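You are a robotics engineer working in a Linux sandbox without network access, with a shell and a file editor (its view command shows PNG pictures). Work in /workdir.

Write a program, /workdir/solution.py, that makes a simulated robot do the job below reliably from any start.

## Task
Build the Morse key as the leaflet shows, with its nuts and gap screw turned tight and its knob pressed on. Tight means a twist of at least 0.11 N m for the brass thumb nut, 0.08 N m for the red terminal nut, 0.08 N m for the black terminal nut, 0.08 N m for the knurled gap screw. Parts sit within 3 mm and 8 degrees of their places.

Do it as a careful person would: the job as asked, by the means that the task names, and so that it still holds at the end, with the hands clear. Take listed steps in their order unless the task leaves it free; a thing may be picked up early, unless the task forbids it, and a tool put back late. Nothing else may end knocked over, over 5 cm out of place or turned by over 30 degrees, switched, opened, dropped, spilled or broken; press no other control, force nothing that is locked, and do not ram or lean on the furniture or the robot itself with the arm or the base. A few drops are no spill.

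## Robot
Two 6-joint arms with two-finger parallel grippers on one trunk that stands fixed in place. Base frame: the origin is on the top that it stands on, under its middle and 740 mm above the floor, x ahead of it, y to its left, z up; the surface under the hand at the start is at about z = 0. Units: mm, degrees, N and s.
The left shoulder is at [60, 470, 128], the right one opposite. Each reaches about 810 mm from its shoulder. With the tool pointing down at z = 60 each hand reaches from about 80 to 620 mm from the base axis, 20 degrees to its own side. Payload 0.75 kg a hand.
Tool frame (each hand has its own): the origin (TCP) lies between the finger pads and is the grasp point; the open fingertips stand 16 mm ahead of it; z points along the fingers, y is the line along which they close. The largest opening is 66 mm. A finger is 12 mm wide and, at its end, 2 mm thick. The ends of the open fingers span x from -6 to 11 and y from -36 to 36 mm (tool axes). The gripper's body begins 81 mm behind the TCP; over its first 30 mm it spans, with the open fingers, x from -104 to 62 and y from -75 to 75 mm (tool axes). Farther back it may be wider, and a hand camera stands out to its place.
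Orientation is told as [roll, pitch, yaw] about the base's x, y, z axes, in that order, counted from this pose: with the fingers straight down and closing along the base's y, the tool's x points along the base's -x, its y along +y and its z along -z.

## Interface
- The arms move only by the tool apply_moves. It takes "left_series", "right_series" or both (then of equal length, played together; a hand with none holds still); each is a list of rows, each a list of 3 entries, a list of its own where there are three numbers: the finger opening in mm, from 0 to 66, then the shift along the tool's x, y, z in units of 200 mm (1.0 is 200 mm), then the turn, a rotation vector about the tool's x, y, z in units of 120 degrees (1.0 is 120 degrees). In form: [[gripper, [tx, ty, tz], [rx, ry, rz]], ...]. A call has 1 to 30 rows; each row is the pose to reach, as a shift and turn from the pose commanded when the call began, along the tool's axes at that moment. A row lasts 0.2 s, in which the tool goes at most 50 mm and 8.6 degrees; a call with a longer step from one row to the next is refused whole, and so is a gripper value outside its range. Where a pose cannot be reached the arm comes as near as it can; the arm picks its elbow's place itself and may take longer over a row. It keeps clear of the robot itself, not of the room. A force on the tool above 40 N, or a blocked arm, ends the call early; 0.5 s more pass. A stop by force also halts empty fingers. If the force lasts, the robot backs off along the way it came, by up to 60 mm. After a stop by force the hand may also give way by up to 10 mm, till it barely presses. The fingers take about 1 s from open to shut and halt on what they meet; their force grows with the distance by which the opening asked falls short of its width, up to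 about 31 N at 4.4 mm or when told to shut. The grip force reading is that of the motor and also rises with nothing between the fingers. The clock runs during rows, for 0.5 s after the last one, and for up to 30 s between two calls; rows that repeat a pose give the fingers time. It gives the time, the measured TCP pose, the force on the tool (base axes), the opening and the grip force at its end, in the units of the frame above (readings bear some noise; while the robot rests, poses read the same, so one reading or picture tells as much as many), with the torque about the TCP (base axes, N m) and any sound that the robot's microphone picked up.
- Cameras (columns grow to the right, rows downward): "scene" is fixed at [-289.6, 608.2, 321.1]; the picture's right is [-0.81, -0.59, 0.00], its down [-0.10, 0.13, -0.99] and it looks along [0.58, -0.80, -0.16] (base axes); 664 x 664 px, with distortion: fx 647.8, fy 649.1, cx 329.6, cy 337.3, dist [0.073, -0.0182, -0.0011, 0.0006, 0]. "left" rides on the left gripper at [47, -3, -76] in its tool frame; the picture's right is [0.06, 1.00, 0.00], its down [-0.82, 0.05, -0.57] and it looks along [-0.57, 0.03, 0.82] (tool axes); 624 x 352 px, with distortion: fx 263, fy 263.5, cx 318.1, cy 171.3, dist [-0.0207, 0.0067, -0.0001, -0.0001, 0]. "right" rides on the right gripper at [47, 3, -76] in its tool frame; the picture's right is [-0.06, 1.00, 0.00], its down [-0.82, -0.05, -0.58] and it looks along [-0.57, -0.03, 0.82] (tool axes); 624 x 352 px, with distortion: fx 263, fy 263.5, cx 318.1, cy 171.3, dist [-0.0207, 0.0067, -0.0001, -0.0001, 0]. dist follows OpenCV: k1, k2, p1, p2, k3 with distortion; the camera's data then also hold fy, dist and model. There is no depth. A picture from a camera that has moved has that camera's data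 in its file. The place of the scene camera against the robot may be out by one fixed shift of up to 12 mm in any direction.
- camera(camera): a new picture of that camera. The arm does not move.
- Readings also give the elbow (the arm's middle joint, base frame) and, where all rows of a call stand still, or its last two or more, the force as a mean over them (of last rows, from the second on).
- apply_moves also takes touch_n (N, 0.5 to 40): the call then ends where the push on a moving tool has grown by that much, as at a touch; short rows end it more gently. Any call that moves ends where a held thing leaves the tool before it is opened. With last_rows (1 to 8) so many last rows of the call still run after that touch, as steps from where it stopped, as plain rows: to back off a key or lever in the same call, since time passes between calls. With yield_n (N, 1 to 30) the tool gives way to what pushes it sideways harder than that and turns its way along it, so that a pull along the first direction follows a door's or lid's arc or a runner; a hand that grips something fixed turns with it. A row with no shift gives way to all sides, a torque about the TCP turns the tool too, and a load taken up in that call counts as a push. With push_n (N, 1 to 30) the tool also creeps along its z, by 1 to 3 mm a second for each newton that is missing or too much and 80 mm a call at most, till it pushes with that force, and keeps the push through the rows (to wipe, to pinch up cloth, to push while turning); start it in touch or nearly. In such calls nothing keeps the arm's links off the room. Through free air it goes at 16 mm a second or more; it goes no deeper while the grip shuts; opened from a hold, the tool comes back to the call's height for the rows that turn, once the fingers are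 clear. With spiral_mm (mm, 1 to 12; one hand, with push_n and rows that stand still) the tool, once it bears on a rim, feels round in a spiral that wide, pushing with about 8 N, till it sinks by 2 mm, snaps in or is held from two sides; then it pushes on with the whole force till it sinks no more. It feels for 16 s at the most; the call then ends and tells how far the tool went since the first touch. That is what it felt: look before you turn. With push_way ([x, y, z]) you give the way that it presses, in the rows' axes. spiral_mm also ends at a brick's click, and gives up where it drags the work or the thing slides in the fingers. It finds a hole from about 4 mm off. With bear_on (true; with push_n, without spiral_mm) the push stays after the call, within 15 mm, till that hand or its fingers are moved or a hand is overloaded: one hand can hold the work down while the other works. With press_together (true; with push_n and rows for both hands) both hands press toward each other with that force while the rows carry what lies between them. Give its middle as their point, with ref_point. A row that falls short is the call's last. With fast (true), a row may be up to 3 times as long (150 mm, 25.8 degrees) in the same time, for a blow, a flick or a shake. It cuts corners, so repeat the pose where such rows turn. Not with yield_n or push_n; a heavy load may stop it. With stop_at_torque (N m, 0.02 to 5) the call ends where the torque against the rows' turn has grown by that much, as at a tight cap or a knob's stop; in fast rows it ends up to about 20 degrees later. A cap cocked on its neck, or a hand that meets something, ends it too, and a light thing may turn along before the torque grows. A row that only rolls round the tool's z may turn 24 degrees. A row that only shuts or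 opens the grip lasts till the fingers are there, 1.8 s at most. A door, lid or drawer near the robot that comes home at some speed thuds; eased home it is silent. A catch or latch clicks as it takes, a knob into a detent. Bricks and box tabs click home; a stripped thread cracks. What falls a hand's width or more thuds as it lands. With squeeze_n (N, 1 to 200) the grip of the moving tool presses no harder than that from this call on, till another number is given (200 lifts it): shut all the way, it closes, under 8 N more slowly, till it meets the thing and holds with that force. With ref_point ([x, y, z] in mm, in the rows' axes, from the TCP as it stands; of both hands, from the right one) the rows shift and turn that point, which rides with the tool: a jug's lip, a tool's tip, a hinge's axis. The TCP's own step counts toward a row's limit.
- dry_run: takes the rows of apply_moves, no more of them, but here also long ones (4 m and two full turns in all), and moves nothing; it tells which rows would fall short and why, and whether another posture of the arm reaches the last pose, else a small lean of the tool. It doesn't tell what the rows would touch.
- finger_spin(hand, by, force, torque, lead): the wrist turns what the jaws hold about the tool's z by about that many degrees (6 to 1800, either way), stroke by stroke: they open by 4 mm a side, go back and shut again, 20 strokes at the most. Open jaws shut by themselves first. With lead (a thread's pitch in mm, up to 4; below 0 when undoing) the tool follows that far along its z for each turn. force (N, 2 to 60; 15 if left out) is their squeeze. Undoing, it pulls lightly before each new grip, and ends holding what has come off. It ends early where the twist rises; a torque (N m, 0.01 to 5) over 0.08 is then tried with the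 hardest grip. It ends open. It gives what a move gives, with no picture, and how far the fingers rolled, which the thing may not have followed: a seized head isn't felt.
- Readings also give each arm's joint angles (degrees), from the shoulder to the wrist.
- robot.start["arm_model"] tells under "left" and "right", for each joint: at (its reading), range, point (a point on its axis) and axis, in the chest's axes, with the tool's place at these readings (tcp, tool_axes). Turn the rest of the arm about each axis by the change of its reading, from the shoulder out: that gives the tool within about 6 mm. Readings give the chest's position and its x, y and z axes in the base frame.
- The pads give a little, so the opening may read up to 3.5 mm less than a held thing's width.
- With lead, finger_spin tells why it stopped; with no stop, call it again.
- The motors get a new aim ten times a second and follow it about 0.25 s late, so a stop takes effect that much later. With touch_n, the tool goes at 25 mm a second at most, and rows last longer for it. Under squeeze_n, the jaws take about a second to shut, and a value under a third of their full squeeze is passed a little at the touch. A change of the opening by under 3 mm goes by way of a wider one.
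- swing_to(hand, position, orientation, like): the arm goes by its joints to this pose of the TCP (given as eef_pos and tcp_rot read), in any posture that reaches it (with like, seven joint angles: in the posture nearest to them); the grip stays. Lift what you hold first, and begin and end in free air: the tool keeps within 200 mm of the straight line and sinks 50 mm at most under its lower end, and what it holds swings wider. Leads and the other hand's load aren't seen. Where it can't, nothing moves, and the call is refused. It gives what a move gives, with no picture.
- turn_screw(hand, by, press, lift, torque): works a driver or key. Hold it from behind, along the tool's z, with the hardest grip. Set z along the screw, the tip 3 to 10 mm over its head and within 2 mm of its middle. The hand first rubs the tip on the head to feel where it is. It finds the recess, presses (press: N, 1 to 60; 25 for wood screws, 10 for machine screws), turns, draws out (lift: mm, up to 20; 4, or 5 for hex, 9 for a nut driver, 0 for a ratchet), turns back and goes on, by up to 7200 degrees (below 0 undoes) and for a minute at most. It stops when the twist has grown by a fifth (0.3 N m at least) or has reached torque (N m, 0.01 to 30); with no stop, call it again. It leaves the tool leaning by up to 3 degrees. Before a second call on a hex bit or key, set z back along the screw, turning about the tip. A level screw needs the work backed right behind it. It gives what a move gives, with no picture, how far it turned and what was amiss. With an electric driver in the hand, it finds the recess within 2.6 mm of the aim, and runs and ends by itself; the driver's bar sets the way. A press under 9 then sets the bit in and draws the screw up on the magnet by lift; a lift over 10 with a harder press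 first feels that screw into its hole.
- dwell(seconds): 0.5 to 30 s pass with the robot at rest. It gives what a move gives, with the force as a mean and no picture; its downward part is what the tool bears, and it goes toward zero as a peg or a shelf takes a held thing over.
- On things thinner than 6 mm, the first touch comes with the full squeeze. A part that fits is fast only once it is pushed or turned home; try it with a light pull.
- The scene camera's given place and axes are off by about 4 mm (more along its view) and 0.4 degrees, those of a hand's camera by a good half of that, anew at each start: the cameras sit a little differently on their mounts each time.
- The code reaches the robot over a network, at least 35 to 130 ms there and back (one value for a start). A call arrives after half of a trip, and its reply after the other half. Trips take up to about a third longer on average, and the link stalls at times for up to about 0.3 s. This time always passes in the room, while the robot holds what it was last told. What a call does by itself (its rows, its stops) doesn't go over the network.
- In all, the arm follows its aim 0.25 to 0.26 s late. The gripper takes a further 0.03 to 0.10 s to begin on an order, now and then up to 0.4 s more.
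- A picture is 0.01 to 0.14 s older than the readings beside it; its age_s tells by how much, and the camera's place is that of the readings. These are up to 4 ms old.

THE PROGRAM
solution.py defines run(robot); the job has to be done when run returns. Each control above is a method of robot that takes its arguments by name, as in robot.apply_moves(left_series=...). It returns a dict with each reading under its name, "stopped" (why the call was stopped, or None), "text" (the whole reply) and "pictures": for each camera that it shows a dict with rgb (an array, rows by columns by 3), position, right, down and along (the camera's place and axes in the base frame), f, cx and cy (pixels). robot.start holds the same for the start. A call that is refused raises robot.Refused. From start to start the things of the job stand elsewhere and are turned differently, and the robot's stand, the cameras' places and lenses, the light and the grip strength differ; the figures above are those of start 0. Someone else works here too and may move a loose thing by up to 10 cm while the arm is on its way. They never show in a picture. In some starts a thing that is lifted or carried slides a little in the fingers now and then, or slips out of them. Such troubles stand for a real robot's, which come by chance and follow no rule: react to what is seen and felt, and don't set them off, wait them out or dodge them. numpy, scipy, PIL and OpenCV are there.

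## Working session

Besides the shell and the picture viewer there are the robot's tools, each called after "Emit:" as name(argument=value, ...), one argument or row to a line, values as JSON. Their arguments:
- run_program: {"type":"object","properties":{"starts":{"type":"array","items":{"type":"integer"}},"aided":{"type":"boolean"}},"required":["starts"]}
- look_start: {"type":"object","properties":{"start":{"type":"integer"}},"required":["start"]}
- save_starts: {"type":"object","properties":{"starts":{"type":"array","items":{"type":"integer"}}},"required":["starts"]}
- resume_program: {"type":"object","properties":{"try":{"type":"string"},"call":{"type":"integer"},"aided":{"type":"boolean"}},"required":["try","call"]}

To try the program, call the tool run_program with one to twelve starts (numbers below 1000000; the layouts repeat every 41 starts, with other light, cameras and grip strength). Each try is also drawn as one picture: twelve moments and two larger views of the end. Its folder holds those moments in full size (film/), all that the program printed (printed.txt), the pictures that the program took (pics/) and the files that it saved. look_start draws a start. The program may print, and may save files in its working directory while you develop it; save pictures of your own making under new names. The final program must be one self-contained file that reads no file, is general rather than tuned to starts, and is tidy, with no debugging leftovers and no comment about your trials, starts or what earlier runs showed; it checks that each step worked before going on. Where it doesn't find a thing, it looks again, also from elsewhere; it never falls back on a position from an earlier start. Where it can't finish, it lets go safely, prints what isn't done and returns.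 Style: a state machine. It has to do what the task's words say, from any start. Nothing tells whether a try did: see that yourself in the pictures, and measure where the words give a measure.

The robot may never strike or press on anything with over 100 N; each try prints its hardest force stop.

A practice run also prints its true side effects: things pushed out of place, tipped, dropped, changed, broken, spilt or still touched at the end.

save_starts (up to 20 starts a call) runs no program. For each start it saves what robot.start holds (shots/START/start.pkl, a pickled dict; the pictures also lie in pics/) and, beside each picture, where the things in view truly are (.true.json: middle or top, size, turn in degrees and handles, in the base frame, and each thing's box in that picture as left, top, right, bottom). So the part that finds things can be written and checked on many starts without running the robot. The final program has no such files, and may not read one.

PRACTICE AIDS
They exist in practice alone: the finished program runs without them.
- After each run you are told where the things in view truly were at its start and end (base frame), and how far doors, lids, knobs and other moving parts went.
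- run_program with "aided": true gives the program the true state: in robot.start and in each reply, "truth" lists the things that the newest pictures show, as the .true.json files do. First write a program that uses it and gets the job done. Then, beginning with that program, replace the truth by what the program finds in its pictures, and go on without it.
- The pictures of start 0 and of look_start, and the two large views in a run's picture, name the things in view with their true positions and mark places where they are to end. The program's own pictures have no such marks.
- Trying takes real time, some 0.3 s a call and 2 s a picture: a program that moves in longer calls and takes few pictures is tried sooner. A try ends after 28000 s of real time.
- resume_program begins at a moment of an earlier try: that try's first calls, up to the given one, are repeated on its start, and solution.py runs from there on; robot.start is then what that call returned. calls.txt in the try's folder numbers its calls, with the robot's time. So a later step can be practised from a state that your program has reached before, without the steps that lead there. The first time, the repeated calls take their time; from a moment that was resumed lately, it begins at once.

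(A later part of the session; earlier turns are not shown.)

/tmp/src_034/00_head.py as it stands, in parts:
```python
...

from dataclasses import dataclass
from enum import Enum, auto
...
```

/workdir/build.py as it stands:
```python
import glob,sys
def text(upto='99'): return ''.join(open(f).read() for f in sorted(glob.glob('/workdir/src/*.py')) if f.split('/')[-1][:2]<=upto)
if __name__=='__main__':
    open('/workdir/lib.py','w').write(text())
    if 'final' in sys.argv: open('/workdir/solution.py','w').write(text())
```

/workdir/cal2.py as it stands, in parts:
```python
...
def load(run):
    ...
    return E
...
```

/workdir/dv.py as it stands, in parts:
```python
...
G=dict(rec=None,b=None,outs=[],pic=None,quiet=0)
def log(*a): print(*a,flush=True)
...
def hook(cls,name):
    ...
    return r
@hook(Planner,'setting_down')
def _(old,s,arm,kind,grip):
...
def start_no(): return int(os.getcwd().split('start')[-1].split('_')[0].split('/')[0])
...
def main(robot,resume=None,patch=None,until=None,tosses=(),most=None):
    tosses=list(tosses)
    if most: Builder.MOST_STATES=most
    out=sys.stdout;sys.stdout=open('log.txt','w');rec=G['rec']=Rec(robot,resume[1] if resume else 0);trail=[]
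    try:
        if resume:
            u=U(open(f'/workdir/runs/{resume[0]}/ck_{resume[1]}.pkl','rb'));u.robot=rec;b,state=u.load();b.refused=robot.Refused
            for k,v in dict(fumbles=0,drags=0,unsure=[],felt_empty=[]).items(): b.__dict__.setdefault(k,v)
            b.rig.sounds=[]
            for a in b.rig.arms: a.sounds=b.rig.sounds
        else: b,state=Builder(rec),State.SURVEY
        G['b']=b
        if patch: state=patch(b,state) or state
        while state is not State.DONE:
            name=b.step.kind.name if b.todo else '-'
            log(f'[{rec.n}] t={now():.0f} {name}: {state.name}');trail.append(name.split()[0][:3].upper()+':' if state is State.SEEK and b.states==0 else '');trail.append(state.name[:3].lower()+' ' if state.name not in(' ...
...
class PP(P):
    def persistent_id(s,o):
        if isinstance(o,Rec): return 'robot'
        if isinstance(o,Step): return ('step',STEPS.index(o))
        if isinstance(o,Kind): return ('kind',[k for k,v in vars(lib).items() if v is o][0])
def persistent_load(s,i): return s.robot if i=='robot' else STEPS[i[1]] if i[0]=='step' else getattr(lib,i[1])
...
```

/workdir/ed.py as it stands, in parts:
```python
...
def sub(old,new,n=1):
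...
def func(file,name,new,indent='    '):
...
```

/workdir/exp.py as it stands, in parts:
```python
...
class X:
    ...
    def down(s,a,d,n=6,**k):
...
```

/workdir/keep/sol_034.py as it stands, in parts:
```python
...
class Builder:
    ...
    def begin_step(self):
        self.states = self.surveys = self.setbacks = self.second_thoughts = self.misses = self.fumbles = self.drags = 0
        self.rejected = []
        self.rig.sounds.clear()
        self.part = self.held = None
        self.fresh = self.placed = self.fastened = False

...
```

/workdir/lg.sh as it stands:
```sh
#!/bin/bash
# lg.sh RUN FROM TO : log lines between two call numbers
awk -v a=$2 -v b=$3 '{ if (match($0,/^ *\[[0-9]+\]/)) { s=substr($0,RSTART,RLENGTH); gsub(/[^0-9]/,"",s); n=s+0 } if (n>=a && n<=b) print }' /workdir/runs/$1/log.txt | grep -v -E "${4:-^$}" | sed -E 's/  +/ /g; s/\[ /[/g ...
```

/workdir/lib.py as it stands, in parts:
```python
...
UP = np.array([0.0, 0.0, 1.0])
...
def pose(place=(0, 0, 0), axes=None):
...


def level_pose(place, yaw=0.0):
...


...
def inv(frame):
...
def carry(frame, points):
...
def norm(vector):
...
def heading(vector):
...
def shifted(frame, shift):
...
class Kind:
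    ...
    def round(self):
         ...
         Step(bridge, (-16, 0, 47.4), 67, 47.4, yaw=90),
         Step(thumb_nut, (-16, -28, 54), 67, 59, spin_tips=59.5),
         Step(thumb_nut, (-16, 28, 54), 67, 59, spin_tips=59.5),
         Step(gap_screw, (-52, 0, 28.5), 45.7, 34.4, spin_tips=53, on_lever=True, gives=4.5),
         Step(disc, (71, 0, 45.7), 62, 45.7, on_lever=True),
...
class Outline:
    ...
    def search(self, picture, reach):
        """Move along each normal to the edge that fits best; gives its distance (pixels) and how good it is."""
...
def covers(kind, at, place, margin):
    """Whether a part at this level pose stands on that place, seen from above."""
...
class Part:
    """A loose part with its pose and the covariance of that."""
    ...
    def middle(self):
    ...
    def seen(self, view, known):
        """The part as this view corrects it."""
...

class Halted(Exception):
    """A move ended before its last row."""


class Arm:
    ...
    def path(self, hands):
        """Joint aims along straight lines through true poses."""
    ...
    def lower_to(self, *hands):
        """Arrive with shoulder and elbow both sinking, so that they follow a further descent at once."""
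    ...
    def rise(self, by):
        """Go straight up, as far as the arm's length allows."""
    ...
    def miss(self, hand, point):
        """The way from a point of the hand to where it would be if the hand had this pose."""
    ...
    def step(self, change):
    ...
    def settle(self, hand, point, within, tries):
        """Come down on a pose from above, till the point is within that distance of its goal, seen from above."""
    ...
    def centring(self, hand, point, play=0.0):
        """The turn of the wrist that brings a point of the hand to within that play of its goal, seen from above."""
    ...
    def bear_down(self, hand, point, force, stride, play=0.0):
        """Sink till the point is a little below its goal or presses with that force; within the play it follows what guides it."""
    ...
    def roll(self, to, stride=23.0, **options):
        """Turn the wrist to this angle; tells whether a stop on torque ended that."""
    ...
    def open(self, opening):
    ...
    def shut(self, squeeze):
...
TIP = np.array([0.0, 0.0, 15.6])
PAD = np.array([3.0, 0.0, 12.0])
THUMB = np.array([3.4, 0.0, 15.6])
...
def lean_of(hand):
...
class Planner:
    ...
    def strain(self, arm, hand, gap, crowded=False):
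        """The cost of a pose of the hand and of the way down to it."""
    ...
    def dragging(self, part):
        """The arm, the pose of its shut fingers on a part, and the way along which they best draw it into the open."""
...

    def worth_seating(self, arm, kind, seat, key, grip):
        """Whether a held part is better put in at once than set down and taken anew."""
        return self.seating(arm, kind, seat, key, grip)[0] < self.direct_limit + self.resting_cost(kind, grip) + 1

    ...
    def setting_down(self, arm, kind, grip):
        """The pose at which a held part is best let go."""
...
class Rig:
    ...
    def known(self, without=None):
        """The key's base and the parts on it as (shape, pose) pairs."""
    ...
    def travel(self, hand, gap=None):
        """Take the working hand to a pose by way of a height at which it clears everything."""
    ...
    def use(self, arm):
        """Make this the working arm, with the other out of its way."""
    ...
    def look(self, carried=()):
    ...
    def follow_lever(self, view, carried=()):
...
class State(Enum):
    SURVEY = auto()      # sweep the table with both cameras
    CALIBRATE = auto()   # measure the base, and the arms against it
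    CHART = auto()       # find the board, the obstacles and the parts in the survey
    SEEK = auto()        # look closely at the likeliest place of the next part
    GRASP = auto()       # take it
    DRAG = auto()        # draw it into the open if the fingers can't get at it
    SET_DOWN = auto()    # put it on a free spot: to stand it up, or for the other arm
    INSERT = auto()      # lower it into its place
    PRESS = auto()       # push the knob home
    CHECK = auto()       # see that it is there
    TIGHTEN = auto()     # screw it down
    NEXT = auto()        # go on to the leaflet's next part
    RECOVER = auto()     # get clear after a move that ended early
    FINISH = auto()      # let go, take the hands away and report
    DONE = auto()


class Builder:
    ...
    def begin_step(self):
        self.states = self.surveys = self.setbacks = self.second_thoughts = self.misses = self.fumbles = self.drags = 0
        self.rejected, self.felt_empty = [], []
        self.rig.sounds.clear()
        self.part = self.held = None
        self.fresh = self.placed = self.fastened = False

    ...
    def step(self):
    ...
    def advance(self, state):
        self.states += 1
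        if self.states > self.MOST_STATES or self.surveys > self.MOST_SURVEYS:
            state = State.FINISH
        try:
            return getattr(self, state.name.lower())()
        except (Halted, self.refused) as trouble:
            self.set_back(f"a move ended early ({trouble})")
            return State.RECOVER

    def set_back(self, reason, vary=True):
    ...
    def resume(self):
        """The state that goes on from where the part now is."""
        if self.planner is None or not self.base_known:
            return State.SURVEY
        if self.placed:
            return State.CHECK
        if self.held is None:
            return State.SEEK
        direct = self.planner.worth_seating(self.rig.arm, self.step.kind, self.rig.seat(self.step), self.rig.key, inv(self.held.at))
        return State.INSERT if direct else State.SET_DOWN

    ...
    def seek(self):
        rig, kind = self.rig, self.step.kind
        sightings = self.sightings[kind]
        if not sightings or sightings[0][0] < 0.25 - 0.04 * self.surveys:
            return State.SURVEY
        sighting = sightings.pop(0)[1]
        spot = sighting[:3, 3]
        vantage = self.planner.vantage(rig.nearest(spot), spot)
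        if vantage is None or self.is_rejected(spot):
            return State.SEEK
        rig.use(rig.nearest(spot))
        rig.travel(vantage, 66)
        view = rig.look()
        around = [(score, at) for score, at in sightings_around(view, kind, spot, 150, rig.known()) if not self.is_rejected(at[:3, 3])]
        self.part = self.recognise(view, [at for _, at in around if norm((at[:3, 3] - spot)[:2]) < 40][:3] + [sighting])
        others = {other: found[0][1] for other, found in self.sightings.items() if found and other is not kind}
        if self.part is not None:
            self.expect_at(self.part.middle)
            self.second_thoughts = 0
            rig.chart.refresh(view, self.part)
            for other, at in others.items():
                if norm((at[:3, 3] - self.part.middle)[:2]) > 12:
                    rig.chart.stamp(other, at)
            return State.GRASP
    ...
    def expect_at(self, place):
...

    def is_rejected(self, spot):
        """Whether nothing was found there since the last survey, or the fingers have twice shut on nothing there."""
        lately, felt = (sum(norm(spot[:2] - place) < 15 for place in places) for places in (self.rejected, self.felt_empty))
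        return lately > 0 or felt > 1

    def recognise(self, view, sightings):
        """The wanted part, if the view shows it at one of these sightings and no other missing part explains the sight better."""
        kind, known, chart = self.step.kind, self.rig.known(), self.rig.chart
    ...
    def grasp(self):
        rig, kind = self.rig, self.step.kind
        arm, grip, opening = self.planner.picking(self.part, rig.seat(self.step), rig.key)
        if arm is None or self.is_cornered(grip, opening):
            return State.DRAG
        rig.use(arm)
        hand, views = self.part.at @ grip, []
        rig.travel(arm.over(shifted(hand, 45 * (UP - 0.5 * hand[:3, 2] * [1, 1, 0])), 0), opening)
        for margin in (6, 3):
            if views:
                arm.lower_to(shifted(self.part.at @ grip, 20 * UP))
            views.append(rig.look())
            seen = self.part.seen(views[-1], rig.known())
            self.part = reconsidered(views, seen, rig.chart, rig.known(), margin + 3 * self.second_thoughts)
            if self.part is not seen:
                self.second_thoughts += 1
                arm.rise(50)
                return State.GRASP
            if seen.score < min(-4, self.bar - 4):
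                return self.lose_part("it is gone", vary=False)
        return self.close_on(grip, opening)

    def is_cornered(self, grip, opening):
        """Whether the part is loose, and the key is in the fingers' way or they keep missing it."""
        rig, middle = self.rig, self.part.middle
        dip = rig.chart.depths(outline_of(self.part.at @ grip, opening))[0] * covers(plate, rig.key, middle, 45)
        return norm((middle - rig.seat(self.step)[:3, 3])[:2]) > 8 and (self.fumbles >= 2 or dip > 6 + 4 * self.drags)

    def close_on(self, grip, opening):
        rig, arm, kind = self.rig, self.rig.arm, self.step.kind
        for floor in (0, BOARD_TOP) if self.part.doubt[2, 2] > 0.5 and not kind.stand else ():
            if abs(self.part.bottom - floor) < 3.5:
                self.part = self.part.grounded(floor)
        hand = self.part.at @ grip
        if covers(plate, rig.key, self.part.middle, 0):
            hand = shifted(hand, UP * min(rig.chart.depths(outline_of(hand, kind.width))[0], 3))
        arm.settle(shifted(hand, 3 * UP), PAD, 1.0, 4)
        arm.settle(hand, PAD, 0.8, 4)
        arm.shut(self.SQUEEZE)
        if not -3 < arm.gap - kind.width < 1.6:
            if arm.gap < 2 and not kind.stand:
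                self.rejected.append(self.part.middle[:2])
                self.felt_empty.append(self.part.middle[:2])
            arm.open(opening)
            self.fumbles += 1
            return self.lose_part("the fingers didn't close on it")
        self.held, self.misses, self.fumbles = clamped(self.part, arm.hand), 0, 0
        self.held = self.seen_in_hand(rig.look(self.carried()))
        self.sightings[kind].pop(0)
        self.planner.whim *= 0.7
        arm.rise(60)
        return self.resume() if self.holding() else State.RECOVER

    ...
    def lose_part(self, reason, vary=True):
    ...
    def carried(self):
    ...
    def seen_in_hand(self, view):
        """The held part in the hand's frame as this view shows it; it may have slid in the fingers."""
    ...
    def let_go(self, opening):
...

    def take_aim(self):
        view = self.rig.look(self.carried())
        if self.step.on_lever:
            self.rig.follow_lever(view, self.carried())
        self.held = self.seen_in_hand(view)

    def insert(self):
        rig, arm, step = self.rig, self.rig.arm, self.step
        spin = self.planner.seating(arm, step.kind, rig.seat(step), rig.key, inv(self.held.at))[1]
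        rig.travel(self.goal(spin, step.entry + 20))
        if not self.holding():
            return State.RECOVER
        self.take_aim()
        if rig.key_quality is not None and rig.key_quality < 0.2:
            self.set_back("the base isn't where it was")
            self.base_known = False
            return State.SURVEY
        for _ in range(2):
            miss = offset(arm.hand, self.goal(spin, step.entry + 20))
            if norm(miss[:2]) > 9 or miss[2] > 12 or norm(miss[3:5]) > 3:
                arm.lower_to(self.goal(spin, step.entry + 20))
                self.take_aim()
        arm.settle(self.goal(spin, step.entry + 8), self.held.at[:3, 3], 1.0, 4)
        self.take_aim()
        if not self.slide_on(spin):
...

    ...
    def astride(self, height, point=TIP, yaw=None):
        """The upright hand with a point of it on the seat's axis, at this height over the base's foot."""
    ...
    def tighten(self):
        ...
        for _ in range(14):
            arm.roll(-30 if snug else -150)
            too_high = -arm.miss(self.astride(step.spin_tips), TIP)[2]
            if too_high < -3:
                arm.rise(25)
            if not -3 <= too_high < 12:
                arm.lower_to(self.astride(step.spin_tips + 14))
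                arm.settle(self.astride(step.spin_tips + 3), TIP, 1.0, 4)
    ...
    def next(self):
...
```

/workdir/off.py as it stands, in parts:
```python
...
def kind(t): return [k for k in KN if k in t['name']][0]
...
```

```bash
cd /workdir; W=170 N=70 ./lg.sh 038_start264 540 620 'base q|lever q'; python3 tr.py 038_start264 'gap screw' 500 700 | cut -c1-100
```

```text
 [541] bear_down x2 miss [-0.9 -0.2 2.3] P-0 lead -6 tilt 1.3 r61
 stir 1.4 h 42.6 miss [0.1 0.8] P-5 lead -8 tilt 1.6
 stir 2.0 h 42.3 miss [0.4 0.6] P-3 lead -8 tilt 1.7
 stir 2.6 h 42.0 miss [0.2 0.8] P-5 lead -8 tilt 1.6
 [550] bear_down x6 miss [-0.5 -1.6 2.5] P3 lead -2 tilt 0.9 r63
 push -2 z 78.2 P-4 lead -10 tilt 0.9
[553] t=853 gap screw: CHECK
 [554] seen s7 q0.34 c [352.6 -6.3 61. ] tilt 1 key [-52.3 0.7 36.1] true [350, -8, 59] z0 43.0 tilt 0 yaw 73.0
 [554] seen s9 q0.36 c [352.1 -6. 62.5] tilt 3 key [-52.7 -0.4 37.6] true [350, -8, 59] z0 43.0 tilt 0 yaw 73.0
[554] t=853 gap screw: TIGHTEN
 [561] settle x3 miss [-0.5 0.1 0.1] P-3 lead -9 tilt 0.4 r51
 [565] settle x4 miss [0.1 -0.5 0.3] P-2 lead -8 tilt 0.5 r52
 [566] shut gap 16.6
 [567] roll 0.08 stop False at 150 gap 16.6 Tz 0.04 tips [-53.7 0.7 49.5]
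 [570] settle x1 miss [-0.2 -0.3 2. ] P-4 lead -10 tilt 0.6 r52
 [571] shut gap 16.6
 [572] roll 0.08 stop False at 150 gap 16.3 Tz 0.03 tips [-53.6 0.7 49.6]
 [578] settle x2 miss [0.5 0. -0.2] P-1 lead -5 tilt 0.8 r51
 [582] settle x4 miss [-0.1 0.1 3.4] P-2 lead -8 tilt 1.0 r51
 [583] shut gap 16.5
 [584] roll 0.08 stop False at 150 gap 16.5 Tz 0.05 tips [-52.5 0.2 47.1]
 [590] settle x2 miss [-0.2 0.1 0.8] P-4 lead -7 tilt 0.8 r51
 [593] settle x3 miss [-0.3 -0.4 -2. ] P8 lead -3 tilt 0.6 r51
 [594] shut gap 0.0
gap screw: it isn't between the fingers
[596] t=922 gap screw: CHECK
 [597] seen s-13 q0.03 c [351.6 -3.3 58.7] tilt 4 key [-54.6 0.2 33.8] true [369, 6, 57] z0 41.0 tilt 0 yaw 111.0
 [597] seen s-9 q0.08 c [353.1 2.8 58.8] tilt 11 key [-58.5 1.8 34.2] true [369, 6, 57] z0 41.0 tilt 0 yaw 111.0
 [601] seen s-15 q0.01 c [352.4 -6.2 59.2] tilt 0 key [-52.6 0.7 34.3] true [369, 6, 57] z0 41.0 tilt 0 yaw 111.0
 [601] seen s23 q0.50 c [368.6 6.2 63. ] tilt 6 key [-63.6 15.8 38.2] true [369, 6, 57] z0 41.0 tilt 0 yaw 111.0
gap screw: it didn't stay in its place
[601] t=932 gap screw: GRASP
 plan left yaw -14 lean 11 grip 12 open 34 cost 0.3 joints [-56. 35. 65. 0. 69. -40.] 0.7s
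 [604] seen s22 q0.45 c [368.9 6.8 61.3] tilt 5 key [-64.4 16.3 36.5] true [369, 6, 57] z0 41.0 tilt 0 yaw 111.0
 [606] seen s23 q0.41 c [369.1 7. 60.4] tilt 5 key [-64.8 16.6 35.5] true [369, 6, 57] z0 41.0 tilt 0 yaw 111.0
 [608] settle x2 miss [0.5 0.1 -0.9] P-0 lead -5 tilt 0.6 l64
 [610] settle x2 miss [0.6 0.4 -0.4] P-1 lead -5 tilt 0.6 l64
 [611] shut gap 17.0
 [612] seen s13 q0.30 c [369.3 7.5 59.3] tilt 4 key [-65.5 16.9 34.5] true [369, 7, 57] z0 41.0 tilt 0 yaw 111.0
 [612] seen s15 q0.33 c [370.2 7.2 58.3] tilt 4 key [-65.2 17.8 33.5] true [369, 7, 57] z0 41.0 tilt 0 yaw 111.0
gap screw: a move ended early (stopped in row 6 (left hand): the held thing left the tool; the commanded pose is now the measured one)
[613] t=954 gap screw: RECOVER
 [614] shut gap 0.0
gap screw: it has left the fingers
[617] t=960 gap screw: SEEK
 [619] identify gap screw s-1 c [381.5 -8. 38.8] tilt 73 head 60 true [368, 6, 57] z0 41.0 tilt 0 yaw 107.0
 [619] identify gap screw s-3 c [356.7 -9.7 39.1] tilt 73 head 89 true [368, 6, 57] z0 41.0 tilt 0 yaw 107.0
 [619] identify gap screw s-11 c [371.7 16.5 40.9] tilt 90 head 85 true [368, 6, 57] z0 41.0 tilt 0 yaw 107.0
gap screw: not at the place where it was seen
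[619] t=964 gap screw: SEEK
500(prev 0) [([266, -175, 25], 0, 23)]
529(prev 528) [([267, -174, 86], 1, 23)]
530(prev 529) [([317, -68, 110], 8, 170)]
531(prev 530) [([351, -11, 85], 0, 68)]
533(prev 532) [([349, -9, 78], 1, 68)]
534(prev 533) [([349, -7, 78], 0, 68)]
536(prev 535) [([349, -6, 76], 0, 68)]
537(prev 536) [([348, -6, 74], 0, 68)]
538(prev 537) [([349, -7, 72], 0, 68)]
541(prev 540) [([350, -7, 69], 0, 68)]
542(prev 541) [([350, -8, 67], 0, 68)]
546(prev 545) [([350, -7, 64], 1, 69)]
547(prev 546) [([350, -7, 61], 1, 70)]
548(prev 547) [([350, -7, 58], 2, 71)]
550(prev 549) [([350, -7, 56], 5, 72)]
552(prev 551) [([350, -8, 59], 0, 73)]
567(prev 566) [([350, -8, 57], 4, 135)]
568(prev 567) [([350, -8, 59], 0, 135)]
572(prev 571) [([350, -8, 57], 2, -163)]
586(prev 585) [([370, 6, 57], 0, 111)]
613(prev 612) [([368, 6, 57], 0, 107)]
```

```bash
cd /workdir; python3 - <<'E' | cut -c1-230
import pickle,numpy as np
L=pickle.load(open('runs/038_start264/log.pkl','rb'))
for n in range(578,598):
    nm,k,r=L[n];T=r.get('truth');T=(T['things'] if isinstance(T,dict) else T) or []
    b=[(t['centre'],t['yaw']) for t in T if t['name']=='key base']
    print(n,nm,len(k.get('right_series',[])),r.get('time'),r.get('right_eef_pos'),r.get('right_tcp_rot'),'F',r.get('right_ft_force'),'T',r.get('right_wrist_torque'),r.get('right_finger_gap'),b,r.get('stopped'))
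E
grep -n -A3 '^\[596\]' runs/038_start264/log.txt | cut -c1-150; W=170 N=20 ./lg.sh 038_start264 596 606 'seen|settle'
```

```text
578 apply_moves 1 895.7 [350.8, -8.1, 80.3] [0.5, -0.9, -152.3] F [-0.5, -0.8, 3.0] T [-0.24, 0.14, 0.0] 29.6 [([349.0, -60.0, 43.0], -90.0)] None
579 apply_moves 1 896.6 [351.4, -7.6, 78.5] [0.4, -0.8, -152.2] F [1.2, 0.8, 3.6] T [-0.24, 0.11, -0.04] 29.6 [([349.0, -60.0, 43.0], -90.0)] None
580 apply_moves 1 897.4 [350.6, -8.5, 75.7] [0.6, -1.1, -152.2] F [1.1, 4.0, 2.7] T [-0.23, 0.13, -0.01] 29.6 [([349.0, -60.0, 43.0], -90.0)] None
581 apply_moves 1 898.3 [350.8, -8.7, 75.4] [0.6, -1.1, -152.2] F [-3.9, -5.3, 0.8] T [-0.06, 0.01, -0.01] 29.6 [([349.0, -60.0, 43.0], -90.0)] None
582 apply_moves 1 899.2 [351.4, -8.1, 73.7] [0.6, -1.1, -152.2] F [1.3, 2.7, 1.6] T [-0.22, 0.08, 0.0] 29.6 [([349.0, -60.0, 43.0], -90.0)] None
583 apply_moves 3 900.7 [351.0, -8.4, 71.7] [0.6, -1.3, -152.3] F [-7.6, -11.5, -0.3] T [0.25, -0.18, -0.01] 16.5 [([349.0, -60.0, 43.0], -90.0)] None
584 apply_moves 14 904.6 [350.7, -8.1, 71.2] [-0.8, -1.1, -91.8] F [-1.7, -1.8, 0.2] T [-0.09, 0.17, 0.05] 16.5 [([349.0, -60.0, 43.0], -90.0)] None
585 apply_moves 1 905.6 [351.3, -8.2, 71.2] [-0.8, -1.1, -92.0] F [1.5, 1.8, 0.4] T [-0.25, 0.08, 0.04] 29.4 [([349.0, -60.0, 43.0], -90.0)] None
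586 apply_moves 14 909.3 [330.9, 4.0, 71.2] [-0.1, -1.7, -151.1] F [-9.6, -8.0, -2.2] T [0.24, -0.04, -0.08] 28.7 [([368.0, -46.0, 43.0], -91.0)] None
587 apply_moves 5 910.9 [354.7, -8.0, 97.7] [0.4, -0.7, -152.8] F [1.7, 2.6, -5.2] T [0.27, -0.09, 0.0] 29.3 [([368.0, -46.0, 43.0], -91.0)] None
588 apply_moves 6 912.7 [351.4, -10.6, 87.2] [0.3, -0.8, -152.8] F [0.4, -0.8, 4.4] T [-0.17, 0.14, 0.03] 29.3 [([368.0, -46.0, 43.0], -91.0)] None
589 apply_moves 2 913.8 [351.1, -9.7, 79.5] [0.5, -1.2, -152.8] F [-6.3, -10.8, 0.5] T [-0.15, 0.12, 0.0] 29.3 [([368.0, -46.0, 43.0], -91.0)] None
590 apply_moves 1 914.6 [351.5, -8.2, 79.3] [0.4, -1.0, -153.1] F [-9.7, -14.4, -0.7] T [0.16, -0.09, -0.03] 29.4 [([368.0, -46.0, 43.0], -91.0)] None
591 apply_moves 1 915.4 [351.6, -8.0, 79.2] [0.4, -1.0, -153.1] F [-3.3, -5.9, 3.9] T [-0.19, 0.11, -0.01] 29.4 [([368.0, -46.0, 43.0], -91.0)] None
592 apply_moves 1 916.2 [351.6, -7.9, 79.2] [0.4, -1.0, -153.1] F [-0.3, -2.8, 6.1] T [-0.23, 0.14, -0.02] 29.7 [([368.0, -46.0, 43.0], -91.0)] None
593 apply_moves 1 917.1 [351.6, -7.7, 79.1] [0.4, -0.8, -153.3] F [4.9, 6.5, 11.9] T [-0.34, 0.12, -0.09] 30.0 [([368.0, -46.0, 43.0], -91.0)] None
594 apply_moves 3 918.8 [349.6, -6.1, 76.5] [0.1, -0.6, -152.9] F [0.3, 0.0, 3.6] T [-0.26, 0.04, -0.01] 0.0 [([368.0, -46.0, 43.0], -91.0)] None
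595 apply_moves 1 920.0 [344.9, 0.0, 74.8] [-0.1, -0.3, -151.7] F [-0.1, 1.7, 0.6] T [-0.09, -0.03, 0.08] 28.7 [([368.0, -46.0, 43.0], -91.0)] None
596 apply_moves 7 922.1 [349.0, -4.2, 125.7] [0.1, -0.6, -152.5] F [-0.6, -0.5, -4.9] T [0.26, -0.06, -0.01] 30.1 [([368.0, -46.0, 43.0], -91.0)] None
597 camera 0 None None None F None T None None [([368.0, -46.0, 43.0], -91.0)] None
409:[596] t=922 gap screw: CHECK
410-  [597] base q0.01 n1039 [-3.5 -3.2 -2. ] 
411-  lever q0.01 n330 [ 9.4  0.3 35.8] [-0.1 -0.3 -0.5]
412-  [597] seen s-13 q0.03 d [-0.7  2.1 -0.6 -3.6 -1.3] c [351.6  -3.3  58.7] tilt 4 key [-54.6   0.2  33.8] true [369.0, 6.0, 57.0] z0 41.0 tilt 0 y
[596] t=922 gap screw: CHECK
 [597] base q0.01 n1039 [-3.5 -3.2 -2. ] 
 lever q0.01 n330 [9.4 0.3 35.8] [-0.1 -0.3 -0.5]
 [600] base q0.01 n934 [-2. 0.6 0.5] 
 lever q0.01 n262 [9.4 0.3 35.8] [-0.1 -0.3 -0.5]
 [601] base q0.01 n980 [-3. 0.2 0.2] 
 lever q0.01 n262 [9.4 0.3 35.8] [-0.1 -0.3 -0.5]
gap screw: it didn't stay in its place
[601] t=932 gap screw: GRASP
 plan left yaw -14 lean 11 grip 12 open 34 cost 0.3 joints [-56. 35. 65. 0. 69. -40.] 0.7s
 [604] base q0.01 n758 [0.7 0.5 0.4] 
 [606] base q0.02 n803 [1.7 0.5 0.4] 
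```

```bash
cd /workdir; W=150 N=40 ./lg.sh 038_start247 276 301 'base q|settle|bear_down|gap screw s'; python3 - <<'E' | cut -c1-400
import glob,re,collections,numpy as np
R=collections.defaultdict(list);Q=collections.defaultdict(list)
for f in sorted(glob.glob('/workdir/runs/0[23]*/log.txt')):
    if f.split('/')[3]<'029' or '038_start264' in f: continue
    for l in open(f):
        m=re.match(r'\[\d+\] t=\d+ (.*): (\w+)',l)
        if m: want,st=m[1],m[2]
        m=re.search(r'roll 0.08.*tips \[(.*)\]',l)
        if m: R[want].append(float(m[1].split()[2]))
        m=re.findall(r'q(\d\.\d+) n(\d+)',l) if ' base q' in l else None
        if m and st in('CHECK','TIGHTEN','PRESS','INSERT') and int(m[-1][1])>200: Q[st].append((max(float(a) for a,b in m),int(m[-1][1]),f.split('/')[3][1:3]+'/'+f.split('start')[1][:3]+l.split(']')[0].strip()))
for k,v in R.items(): print(k,len(v),np.percentile(v,[0,2,10,50,90,98,100]).round(1))
for k,v in Q.items(): print(k,len(v),sorted(v)[:8])
E
```

```text
 [276] identify contact stud s-5 c [398.7 -165.4 15.5] tilt 0 head 0 true [295, -67, 16] z0 7.0 tilt 90 yaw 150.0
contact stud: not at the place where it was seen
[276] t=457 contact stud: SEEK
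 [278] identify contact stud s1 c [502.6 -118.2 15.4] tilt 0 head 0 true [295, -67, 16] z0 7.0 tilt 90 yaw 150.0
 [278] identify contact stud s-7 c [531.3 -95.9 15.5] tilt 0 head -0 true [295, -67, 16] z0 7.0 tilt 90 yaw 150.0
 [278] identify contact stud s-4 c [490.6 -137.4 15.6] tilt 90 head 122 true [295, -67, 16] z0 7.0 tilt 90 yaw 150.0
 [278] identify contact stud s-3 c [508.3 -121.1 15.5] tilt 0 head 0 true [295, -67, 16] z0 7.0 tilt 90 yaw 150.0
[278] t=460 contact stud: GRASP
 plan right yaw -60 lean 0 grip 0 open 29 cost 3.8 joints [38. 50. 48. 1. 82. 97.] 0.8s
[278] t=460 contact stud: DRAG
 DRAG right yaw 90 lean 20 way [17.5 -30.3 0. ] top [502.6 -118.2 21.9]
 [280] seen s-13 q0.00 c [502.6 -118.2 15.4] tilt 0 true [295, -67, 16] z0 7.0 tilt 90 yaw 150.0
contact stud: it is gone
[281] t=468 contact stud: SEEK
 [283] identify contact stud s-4 c [497.4 -129.9 15.4] tilt 0 head -0 true [295, -67, 16] z0 7.0 tilt 90 yaw 150.0
 [283] identify contact stud s-7 c [500.5 -120.5 15.4] tilt 0 head 0 true [295, -67, 16] z0 7.0 tilt 90 yaw 150.0
contact stud: not at the place where it was seen
[283] t=472 contact stud: SEEK
 [285] identify contact stud s6 c [482.7 -35. 15.9] tilt 90 head 4 true [295, -67, 16] z0 7.0 tilt 90 yaw 150.0
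 [285] identify contact stud s-3 c [508.2 -39.1 15.5] tilt 0 head -0 true [295, -67, 16] z0 7.0 tilt 90 yaw 150.0
 [285] identify contact stud s-7 c [504.6 -39.1 15.8] tilt 0 head -0 true [295, -67, 16] z0 7.0 tilt 90 yaw 150.0
contact stud: not at the place where it was seen
[285] t=476 contact stud: SEEK
 [287] identify contact stud s5 c [481.5 -38.3 15.5] tilt 90 head 4 true [295, -67, 16] z0 7.0 tilt 90 yaw 150.0
 [287] identify contact stud s4 c [480.5 -35.3 15.6] tilt 90 head 178 true [295, -67, 16] z0 7.0 tilt 90 yaw 150.0
[287] t=480 contact stud: GRASP
 plan right yaw 178 lean 24 grip 66 open 29 cost 4.5 joints [53. 47. 58. -21. 62. -119.] 0.4s
 [289] seen s1 q0.07 c [480.4 -35.2 15.7] tilt 90 true [295, -67, 16] z0 7.0 tilt 90 yaw 150.0
 [291] seen s2 q0.08 c [480.1 -35.7 15.9] tilt 90 true [295, -67, 16] z0 7.0 tilt 90 yaw 150.0
 [300] shut gap 8.0
contact stud: the fingers didn't close on it
brass thumb nut 409 [54.7 55.2 55.7 57.6 59.1 59.6 60.5]
gap screw 144 [47.  48.  48.7 50.6 52.1 52.7 53.2]
black terminal nut 112 [26.  27.2 27.9 29.5 31.  31.5 32. ]
red terminal nut 101 [26.7 27.4 28.2 30.  31.7 32.5 32.6]
INSERT 574 [(0.02, 806, '30/84/[1454'), (0.27, 602, '38/272[898'), (0.27, 669, '38/272[893'), (0.28, 615, '30/92/[380'), (0.28, 704, '38/272[390'), (0.29, 667, '30/98/[938'), (0.29, 720, '38/272[395'), (0.3, 755, '33/149[247')]
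CHECK 526 [(0.22, 798, '38/259[1040'), (0.29, 812, '29/41/[947'), (0.31, 362, '31/125[764'), (0.33, 590, '30/92/[973'), (0.33, 605, '38/260[1008'), (0.34, 638, '38/272[410'), (0.34, 716, '38/272[909'), (0.35, 602, '38/246[1041')]
TIGHTEN 133 [(0.27, 720, '38/260[934'), (0.27, 776, '30/92/[890'), (0.28, 810, '38/259[950'), (0.29, 740, '30/95/[1011'), (0.29, 787, '30/83/[898'), (0.3, 838, '30/98/[825'), (0.3, 859, '30/92/[759'), (0.31, 768, '30/83/[809')]
PRESS 36 [(0.43, 891, '38/272[830'), (0.46, 891, '31/125[930'), (0.47, 894, '31/125[1037'), (0.47, 897, '29/43/[639'), (0.47, 906, '31/125[1142'), (0.47, 909, '31/125[1402'), (0.48, 904, '31/125[1452'), (0.48, 918, '30/92/[704')]
```

```bash
cd /workdir; export OMP_NUM_THREADS=1 OPENBLAS_NUM_THREADS=1; cat src/00_head.py; python3 - <<'E'
from ed import *
sub("from dataclasses import dataclass","from dataclasses import dataclass, replace")
sub('''    DRAG = auto()        # draw it into the open if the fingers can't get at it
''','''    DRAG = auto()        # draw a flat part out of a corner
    EXTRACT = auto()     # pick a round part out of a corner, any way round
''')
sub('''class Halted(Exception):
    """A move ended before its last row."""''','''class Halted(Exception):
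    """A move ended before its last row, or the work can't go on as planned."""''')
sub('''self.set_back(f"a move ended early ({trouble})")''','''self.set_back(str(trouble))''')
sub("        self.rejected, self.felt_empty = [], []\n","        self.rejected = []\n")
func('70','is_rejected','''
    def is_rejected(self, spot):
        """Whether this place was tried in vain since the last survey, or belongs to a flat part that is still laid out."""
        flats = [(step.kind, found[0][1]) for step in self.todo for found in [self.sightings[step.kind]]
                 if step.kind.stand and not self.step.kind.stand and found and found[0][0] > 0.3]
        return any(norm(spot[:2] - place) < 15 for place in self.rejected) or any(covers(kind, at, spot, 6) for kind, at in flats)
''')
sub('''            if arm.gap < 2 and not kind.stand:
                self.rejected.append(self.part.middle[:2])
                self.felt_empty.append(self.part.middle[:2])
            arm.open(opening)
            self.fumbles += 1
''','''            if arm.gap < 2 and not kind.stand and not covers(plate, rig.key, self.part.middle, 25):
                self.rejected.append(self.part.middle[:2])
            else:
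                self.fumbles += 1
            arm.open(opening)
''')
sub("            return State.DRAG\n","            return State.DRAG if kind.stand else State.EXTRACT\n")
sub("dip > 6 + 4 * self.drags","dip > 5 + 4 * self.drags")
func('70','drag','''
    def come_over(self, arm, hand, opening):
        """Bring the fingers over a cornered part; gives their pose at it as a near look corrects that, or None."""
        rig, before = self.rig, self.part.middle
        self.fumbles, self.drags = 0, self.drags + 1
        if arm is None:
            self.set_back("no arm can get at it there")
            self.rejected.append(before[:2])
            return None
        rig.use(arm)
        rig.travel(shifted(hand, 40 * UP), opening)
        self.part = self.part.seen(rig.look(), rig.known())
        if self.part.score < min(0, self.bar):
            self.lose_part("it is gone", vary=False)
            return None
        return shifted(hand, self.part.middle - before)

    def drag(self):
        arm, hand, way = self.planner.dragging(self.part)
        hand = self.come_over(arm, hand, 66)
        if hand is None:
            return State.SEEK
        arm.shut(self.SQUEEZE)
        arm.lower_to(shifted(hand, 18 * UP))
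        arm.settle(shifted(hand, 5 * UP), THUMB, 1.0, 5)
        for share in np.linspace(0, 1, 6):
            goal = shifted(hand, share * way + UP * (self.part.middle[2] - self.part.top))
            arm.step(arm.centring(goal, THUMB))
            arm.bear_down(goal, THUMB, 3.0, 2.0)
        self.let_go(0)
        self.expect_at(self.part.middle + way)
        return State.SEEK

    def extract(self):
        """The part is then held as a lump that is taken to be upright, and only fit to be set down."""
        arm, hand, opening = self.planner.extracting(self.part)
        hand = self.come_over(arm, hand, opening)
        if hand is None:
            return State.SEEK
        arm.lower_to(shifted(hand, 20 * UP))
        self.pinch(hand)
        if arm.gap < 4:
            self.rejected.append(self.part.middle[:2])
            arm.open(opening)
            return self.lose_part("the fingers didn't close on it")
        lump = level_pose([*carry(arm.hand, PAD)[:2], self.part.bottom])
        self.held = Part(replace(self.step.kind, width=arm.gap), inv(arm.hand) @ lump, self.part.doubt)
        arm.rise(60)
        return State.SET_DOWN
''')
sub('''        arm.settle(shifted(hand, 3 * UP), PAD, 1.0, 4)
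        arm.settle(hand, PAD, 0.8, 4)
        arm.shut(self.SQUEEZE)
        if not -3 <''','''        self.pinch(hand)
        if not -3 <''')
sub('''    def close_on(self, grip, opening):''','''    def pinch(self, hand):
        arm = self.rig.arm
        arm.settle(shifted(hand, 3 * UP), PAD, 1.0, 4)
        arm.settle(hand, PAD, 0.8, 4)
        arm.shut(self.SQUEEZE)

    def close_on(self, grip, opening):''')
sub('''        rig, arm, kind = self.rig, self.rig.arm, self.step.kind
        at = self.planner.setting_down(''','''        rig, arm, kind = self.rig, self.rig.arm, self.held.kind
        at = self.planner.setting_down(''')
sub("        return State.INSERT if direct else State.SET_DOWN","        return State.INSERT if direct and self.held.kind is self.step.kind else State.SET_DOWN")
sub('''    def worth_seating(self''','''    def extracting(self, part):
        """The arm, the pose and the opening with which the fingers best get round a part, whichever way it then sits in them."""
        points, plans = carry(part.at, part.kind.shape.points) - part.middle, []
        for axes in (hand_axes(yaw, pitch) for yaw in range(0, 360, 15) for pitch in (0, -20)):
            across = points @ axes[:, 1]
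            hand, opening = pose(part.middle + axes @ ([0, (across.min() + across.max()) / 2, 0] - PAD), axes), np.ptp(across) + 12
            plans += [(self.strain(arm, hand, opening, crowded=True), arm, hand, opening) for arm in self.arms]
        best = min(plans, key=lambda plan: plan[0])
        return best[1:] if best[0] < 30 else (None, None, None)

    def worth_seating(self''')
# base lost
func('70','take_aim','''
    def look_at_key(self, carried=()):
        """A near look, which must show the base about where it is thought to be."""
        view = self.rig.look(carried)
        if self.rig.key_quality is not None and self.rig.key_quality < 0.15:
            self.base_known = False
            raise Halted("the base isn't where it was")
        if self.step.on_lever or self.placed:
            self.rig.follow_lever(view, carried)
        return view

    def take_aim(self):
        self.held = self.seen_in_hand(self.look_at_key(self.carried()))
''')
sub('''        if rig.key_quality is not None and rig.key_quality < 0.2:
            self.set_back("the base isn't where it was")
            self.base_known = False
            return State.SURVEY
''','')
sub('''        view = rig.look()
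        rig.follow_lever(view)
        expected''','''        view = self.look_at_key()
        expected''')
sub('''        view = rig.look()
        if self.step.on_lever:
            rig.follow_lever(view)
        return arm''','''        self.look_at_key()
        return arm''')
sub('''            arm.roll(-30 if snug else -150)
            too_high = -arm.miss(self.astride(step.spin_tips), TIP)[2]
            if too_high < -3:
                arm.rise(25)
''','''            too_high = -arm.miss(self.astride(step.spin_tips), TIP)[2]
            if too_high < -3:
                arm.rise(25)
            arm.roll(-30 if snug else -150)
''')
sub("spin_tips=53,","spin_tips=54.5,");sub("spin_tips=59.5","spin_tips=60",2)
sub("unsure=[],felt_empty=[])","unsure=[])")
sub("if isinstance(o,Kind): return ('kind',[k for k,v in vars(lib).items() if v is o][0])","if isinstance(o,Kind): return next((('kind',k) for k,v in vars(lib).items() if v is o),None)")
sub("@hook(Planner,'setting_down')","""@hook(Planner,'extracting')
def _(old,s,part):
    arm,h,op=r=old(s,part)
    if arm: log(f'  EXTRACT {arm.side} yaw {heading(-h[:3,0]):.0f} lean {lean_of(h):.0f} open {op:.0f} cost {s.strain(arm,h,op,True):.1f}');G.setdefault('sb',[]).append(f'{G["rec"].n}:EXTRACT')
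    return r
@hook(Planner,'setting_down')""")
E
python3 build.py; ls runs/038_start247 | grep ck_ | sort -t_ -k2 -n | head -20 | tr '\n' ' '; grep -n 'sightings' runs/038_start2{47,64,46}/log.txt | head -5 | cut -c1-520
```

```text
"""Build the Morse key of the leaflet with two soft arms and their hand cameras."""

from dataclasses import dataclass
from enum import Enum, auto
from functools import cached_property, lru_cache

import cv2
import numpy as np
from scipy.optimize import lsq_linear
from scipy.spatial import ConvexHull
from scipy.spatial.transform import Rotation
ck_44.pkl ck_59.pkl ck_80.pkl ck_81.pkl ck_101.pkl ck_112.pkl ck_118.pkl ck_120.pkl ck_147.pkl ck_158.pkl ck_160.pkl ck_162.pkl ck_164.pkl ck_166.pkl ck_198.pkl ck_200.pkl ck_202.pkl ck_204.pkl ck_206.pkl ck_227.pkl runs/038_start247/log.txt:10:  sightings {'coil spri': [(0.64, 274, 42), (0.46, 428, 250)], 'contact s': [(0.67, 198, 2), (0.39, 228, -22)], 'lever': [(0.64, 492, -68), (0.46, 562, -232)], 'bridge': [(0.85, 424, 122), (0.33, 566, 76)], 'brass thu': [(0.67, 500, 32), (0.44, 202, 34)], 'gap screw': [(0.65, 226, -136), (0.36, 226, -36)], 'finger di': [(0.88, 450, -246), (0.13, 208, -496)], 'knob': [(0.59, 162, -146), (0.16, 234, -458)], 'black ter': [(0.72, 422, -344), (0.23, 196, -502)], 'red termi': [(0.7, 448, -292
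runs/038_start247/log.txt:151:  sightings {'contact s': [(0.54, 302, -70), (0.41, 230, -22)], 'lever': [(0.65, 492, -70), (0.48, 562, -234)], 'bridge': [(0.88, 430, 118), (0.39, 568, 72)], 'brass thu': [(0.74, 504, 28), (0.6, 202, 36)], 'gap screw': [(0.64, 226, -138), (0.42, 226, -36)], 'finger di': [(0.91, 450, -246), (0.13, 154, 494)], 'knob': [(0.58, 162, -146), (0.16, 234, -458)], 'black ter': [(0.71, 420, -344), (0.22, 194, -502)], 'red termi': [(0.69, 446, -294), (0.17, 178, 330)]}
runs/038_start247/log.txt:221:  sightings {'contact s': [(0.67, 300, -72), (0.53, 226, -116)], 'lever': [(0.64, 490, -70), (0.35, 562, -226)], 'bridge': [(0.9, 430, 120), (0.27, 562, -200)], 'brass thu': [(0.78, 504, 30), (0.67, 202, 38)], 'gap screw': [(0.86, 226, -138), (0.34, 154, -380)], 'finger di': [(0.89, 450, -248), (0.35, 36, -370)], 'knob': [(0.69, 418, -338), (0.39, 40, 356)], 'black ter': [(0.41, 168, -152), (0.39, 424, -358)], 'red termi': [(0.64, 450, -302), (0.26, 444, -284)]}
runs/038_start247/log.txt:334:  sightings {'contact s': [(0.56, 302, -68), (0.43, 472, -116)], 'lever': [(0.66, 490, -72), (0.38, 228, -60)], 'bridge': [(0.86, 432, 114), (0.37, 564, -80)], 'brass thu': [(0.76, 204, 46), (0.62, 506, 22)], 'gap screw': [(0.52, 226, -134), (0.42, 300, -88)], 'finger di': [(0.92, 450, -246), (-0.13, 164, -146)], 'knob': [(0.43, 162, -148), (0.17, 302, -82)], 'black ter': [(0.78, 420, -346), (0.23, 210, -488)], 'red termi': [(0.79, 448, -294), (0.17, 180, 328)]}
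runs/038_start247/log.txt:378:  sightings {'contact s': [(0.78, 300, -88), (0.5, 228, -22)], 'lever': [(0.68, 490, -68), (0.38, 226, -74)], 'bridge': [(0.94, 430, 118), (0.29, 562, -210)], 'brass thu': [(0.76, 504, 28), (0.73, 202, 40)], 'gap screw': [(0.66, 224, -138), (0.44, 156, -148)], 'finger di': [(0.92, 450, -248), (0.23, 170, 480)], 'knob': [(0.61, 416, -340), (0.33, 172, 478)], 'black ter': [(0.5, 170, -144), (0.38, 172, 494)], 'red termi': [(0.66, 446, -296), (0.19, 212, 486)]}
```

```bash
cd /workdir; export OMP_NUM_THREADS=1 OPENBLAS_NUM_THREADS=1; python3 - <<'E'
from ed import *
func('70','is_rejected','''
    def is_rejected(self, spot):
        """Whether this place was tried in vain since the last survey, or belongs to a long part that is still laid out."""
        laid_out = [(step.kind, at) for step in self.todo[1:] if not step.kind.round and self.step.kind.round
                    for score, at in self.sightings[step.kind][:1] if score > 0.4]
        return any(norm(spot[:2] - place) < 15 for place in self.rejected) or any(covers(kind, at, spot, 6) for kind, at in laid_out)
''')
E
python3 build.py; cat > solution.py <<'E'
import sys;sys.path.insert(0,'/workdir')
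import dv,lib
def run(robot):
    r={247:('038_start247',120),264:('038_start264',596)}[dv.start_no()]
    n={247:9,264:0}[dv.start_no()]
    dv.main(robot,resume=r,until=(lambda b,s: len(b.todo)==n) if n else None)
E
```

```text
(no output)
```

Emit:
resume_program(
  try="038_start247",
  call=120,
  aided=true,
)

```text
start 247: the program ran to its end; ended at 650 s after 261 calls; force stops 0; side effects: none; picture: runs/039_start247/film.png
truly, at the start (base frame, mm): contact stud middle [192.0, 5.0, 7.0], turned 95.0 degrees; coil spring middle [268.0, 46.0, 16.0], turned -117.0 degrees; key lever middle [484.0, -64.0, 32.0], turned -90.0 degrees; bearing bridge middle [419.0, 126.0, 22.0], turned -90.0 degrees; finger disc middle [444.0, -239.0, 21.0], turned -90.0 degrees; brass thumb nut middle [495.0, 37.0, 16.0], turned 80.0 degrees; brass thumb nut middle [195.0, 41.0, 7.0], turned -128.0 degrees; knurled gap screw middle [219.0, -134.0, 25.0], turned -110.0 degrees; key knob middle [156.0, -143.0, 14.0], turned -180.0 degrees; red terminal nut middle [443.0, -287.0, 18.0], turned -7.0 degrees; black terminal nut middle [417.0, -338.0, 18.0], turned 102.0 degrees; key base middle [349.0, -60.0, 43.0], turned -90.0 degrees; green work board middle [374.0, -64.0, 14.0], turned -90.0 degrees; green t-shirt middle [328.0, -518.0, 42.0]; morse key leaflet middle [657.0, -89.0, 133.0], turned -89.0 degrees; orange t-shirt middle [278.0, 398.0, 51.0]
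truly, at the end (base frame, mm): contact stud middle [349.0, -116.0, 38.0], turned -153.0 degrees; coil spring middle [349.0, -84.0, 38.0], turned -85.0 degrees; key lever middle [484.0, -64.0, 32.0], turned -90.0 degrees; bearing bridge middle [419.0, 126.0, 22.0], turned -90.0 degrees; finger disc middle [444.0, -239.0, 21.0], turned -90.0 degrees; brass thumb nut middle [495.0, 37.0, 16.0], turned 80.0 degrees; brass thumb nut middle [195.0, 41.0, 7.0], turned -128.0 degrees; knurled gap screw middle [219.0, -134.0, 25.0], turned -110.0 degrees; key knob middle [156.0, -143.0, 14.0], turned -180.0 degrees; red terminal nut middle [443.0, -287.0, 18.0], turned -7.0 degrees; black terminal nut middle [417.0, -338.0, 18.0], turned 102.0 degrees; key base middle [349.0, -60.0, 43.0], turned -90.0 degrees; green work board middle [374.0, -64.0, 14.0], turned -90.0 degrees; orange t-shirt middle [278.0, 398.0, 51.0]; morse key leaflet middle [657.0, -89.0, 133.0], turned -89.0 degrees; folded blue t-shirt middle [583.0, 387.0, 29.0], turned -89.0 degrees
left 9
```

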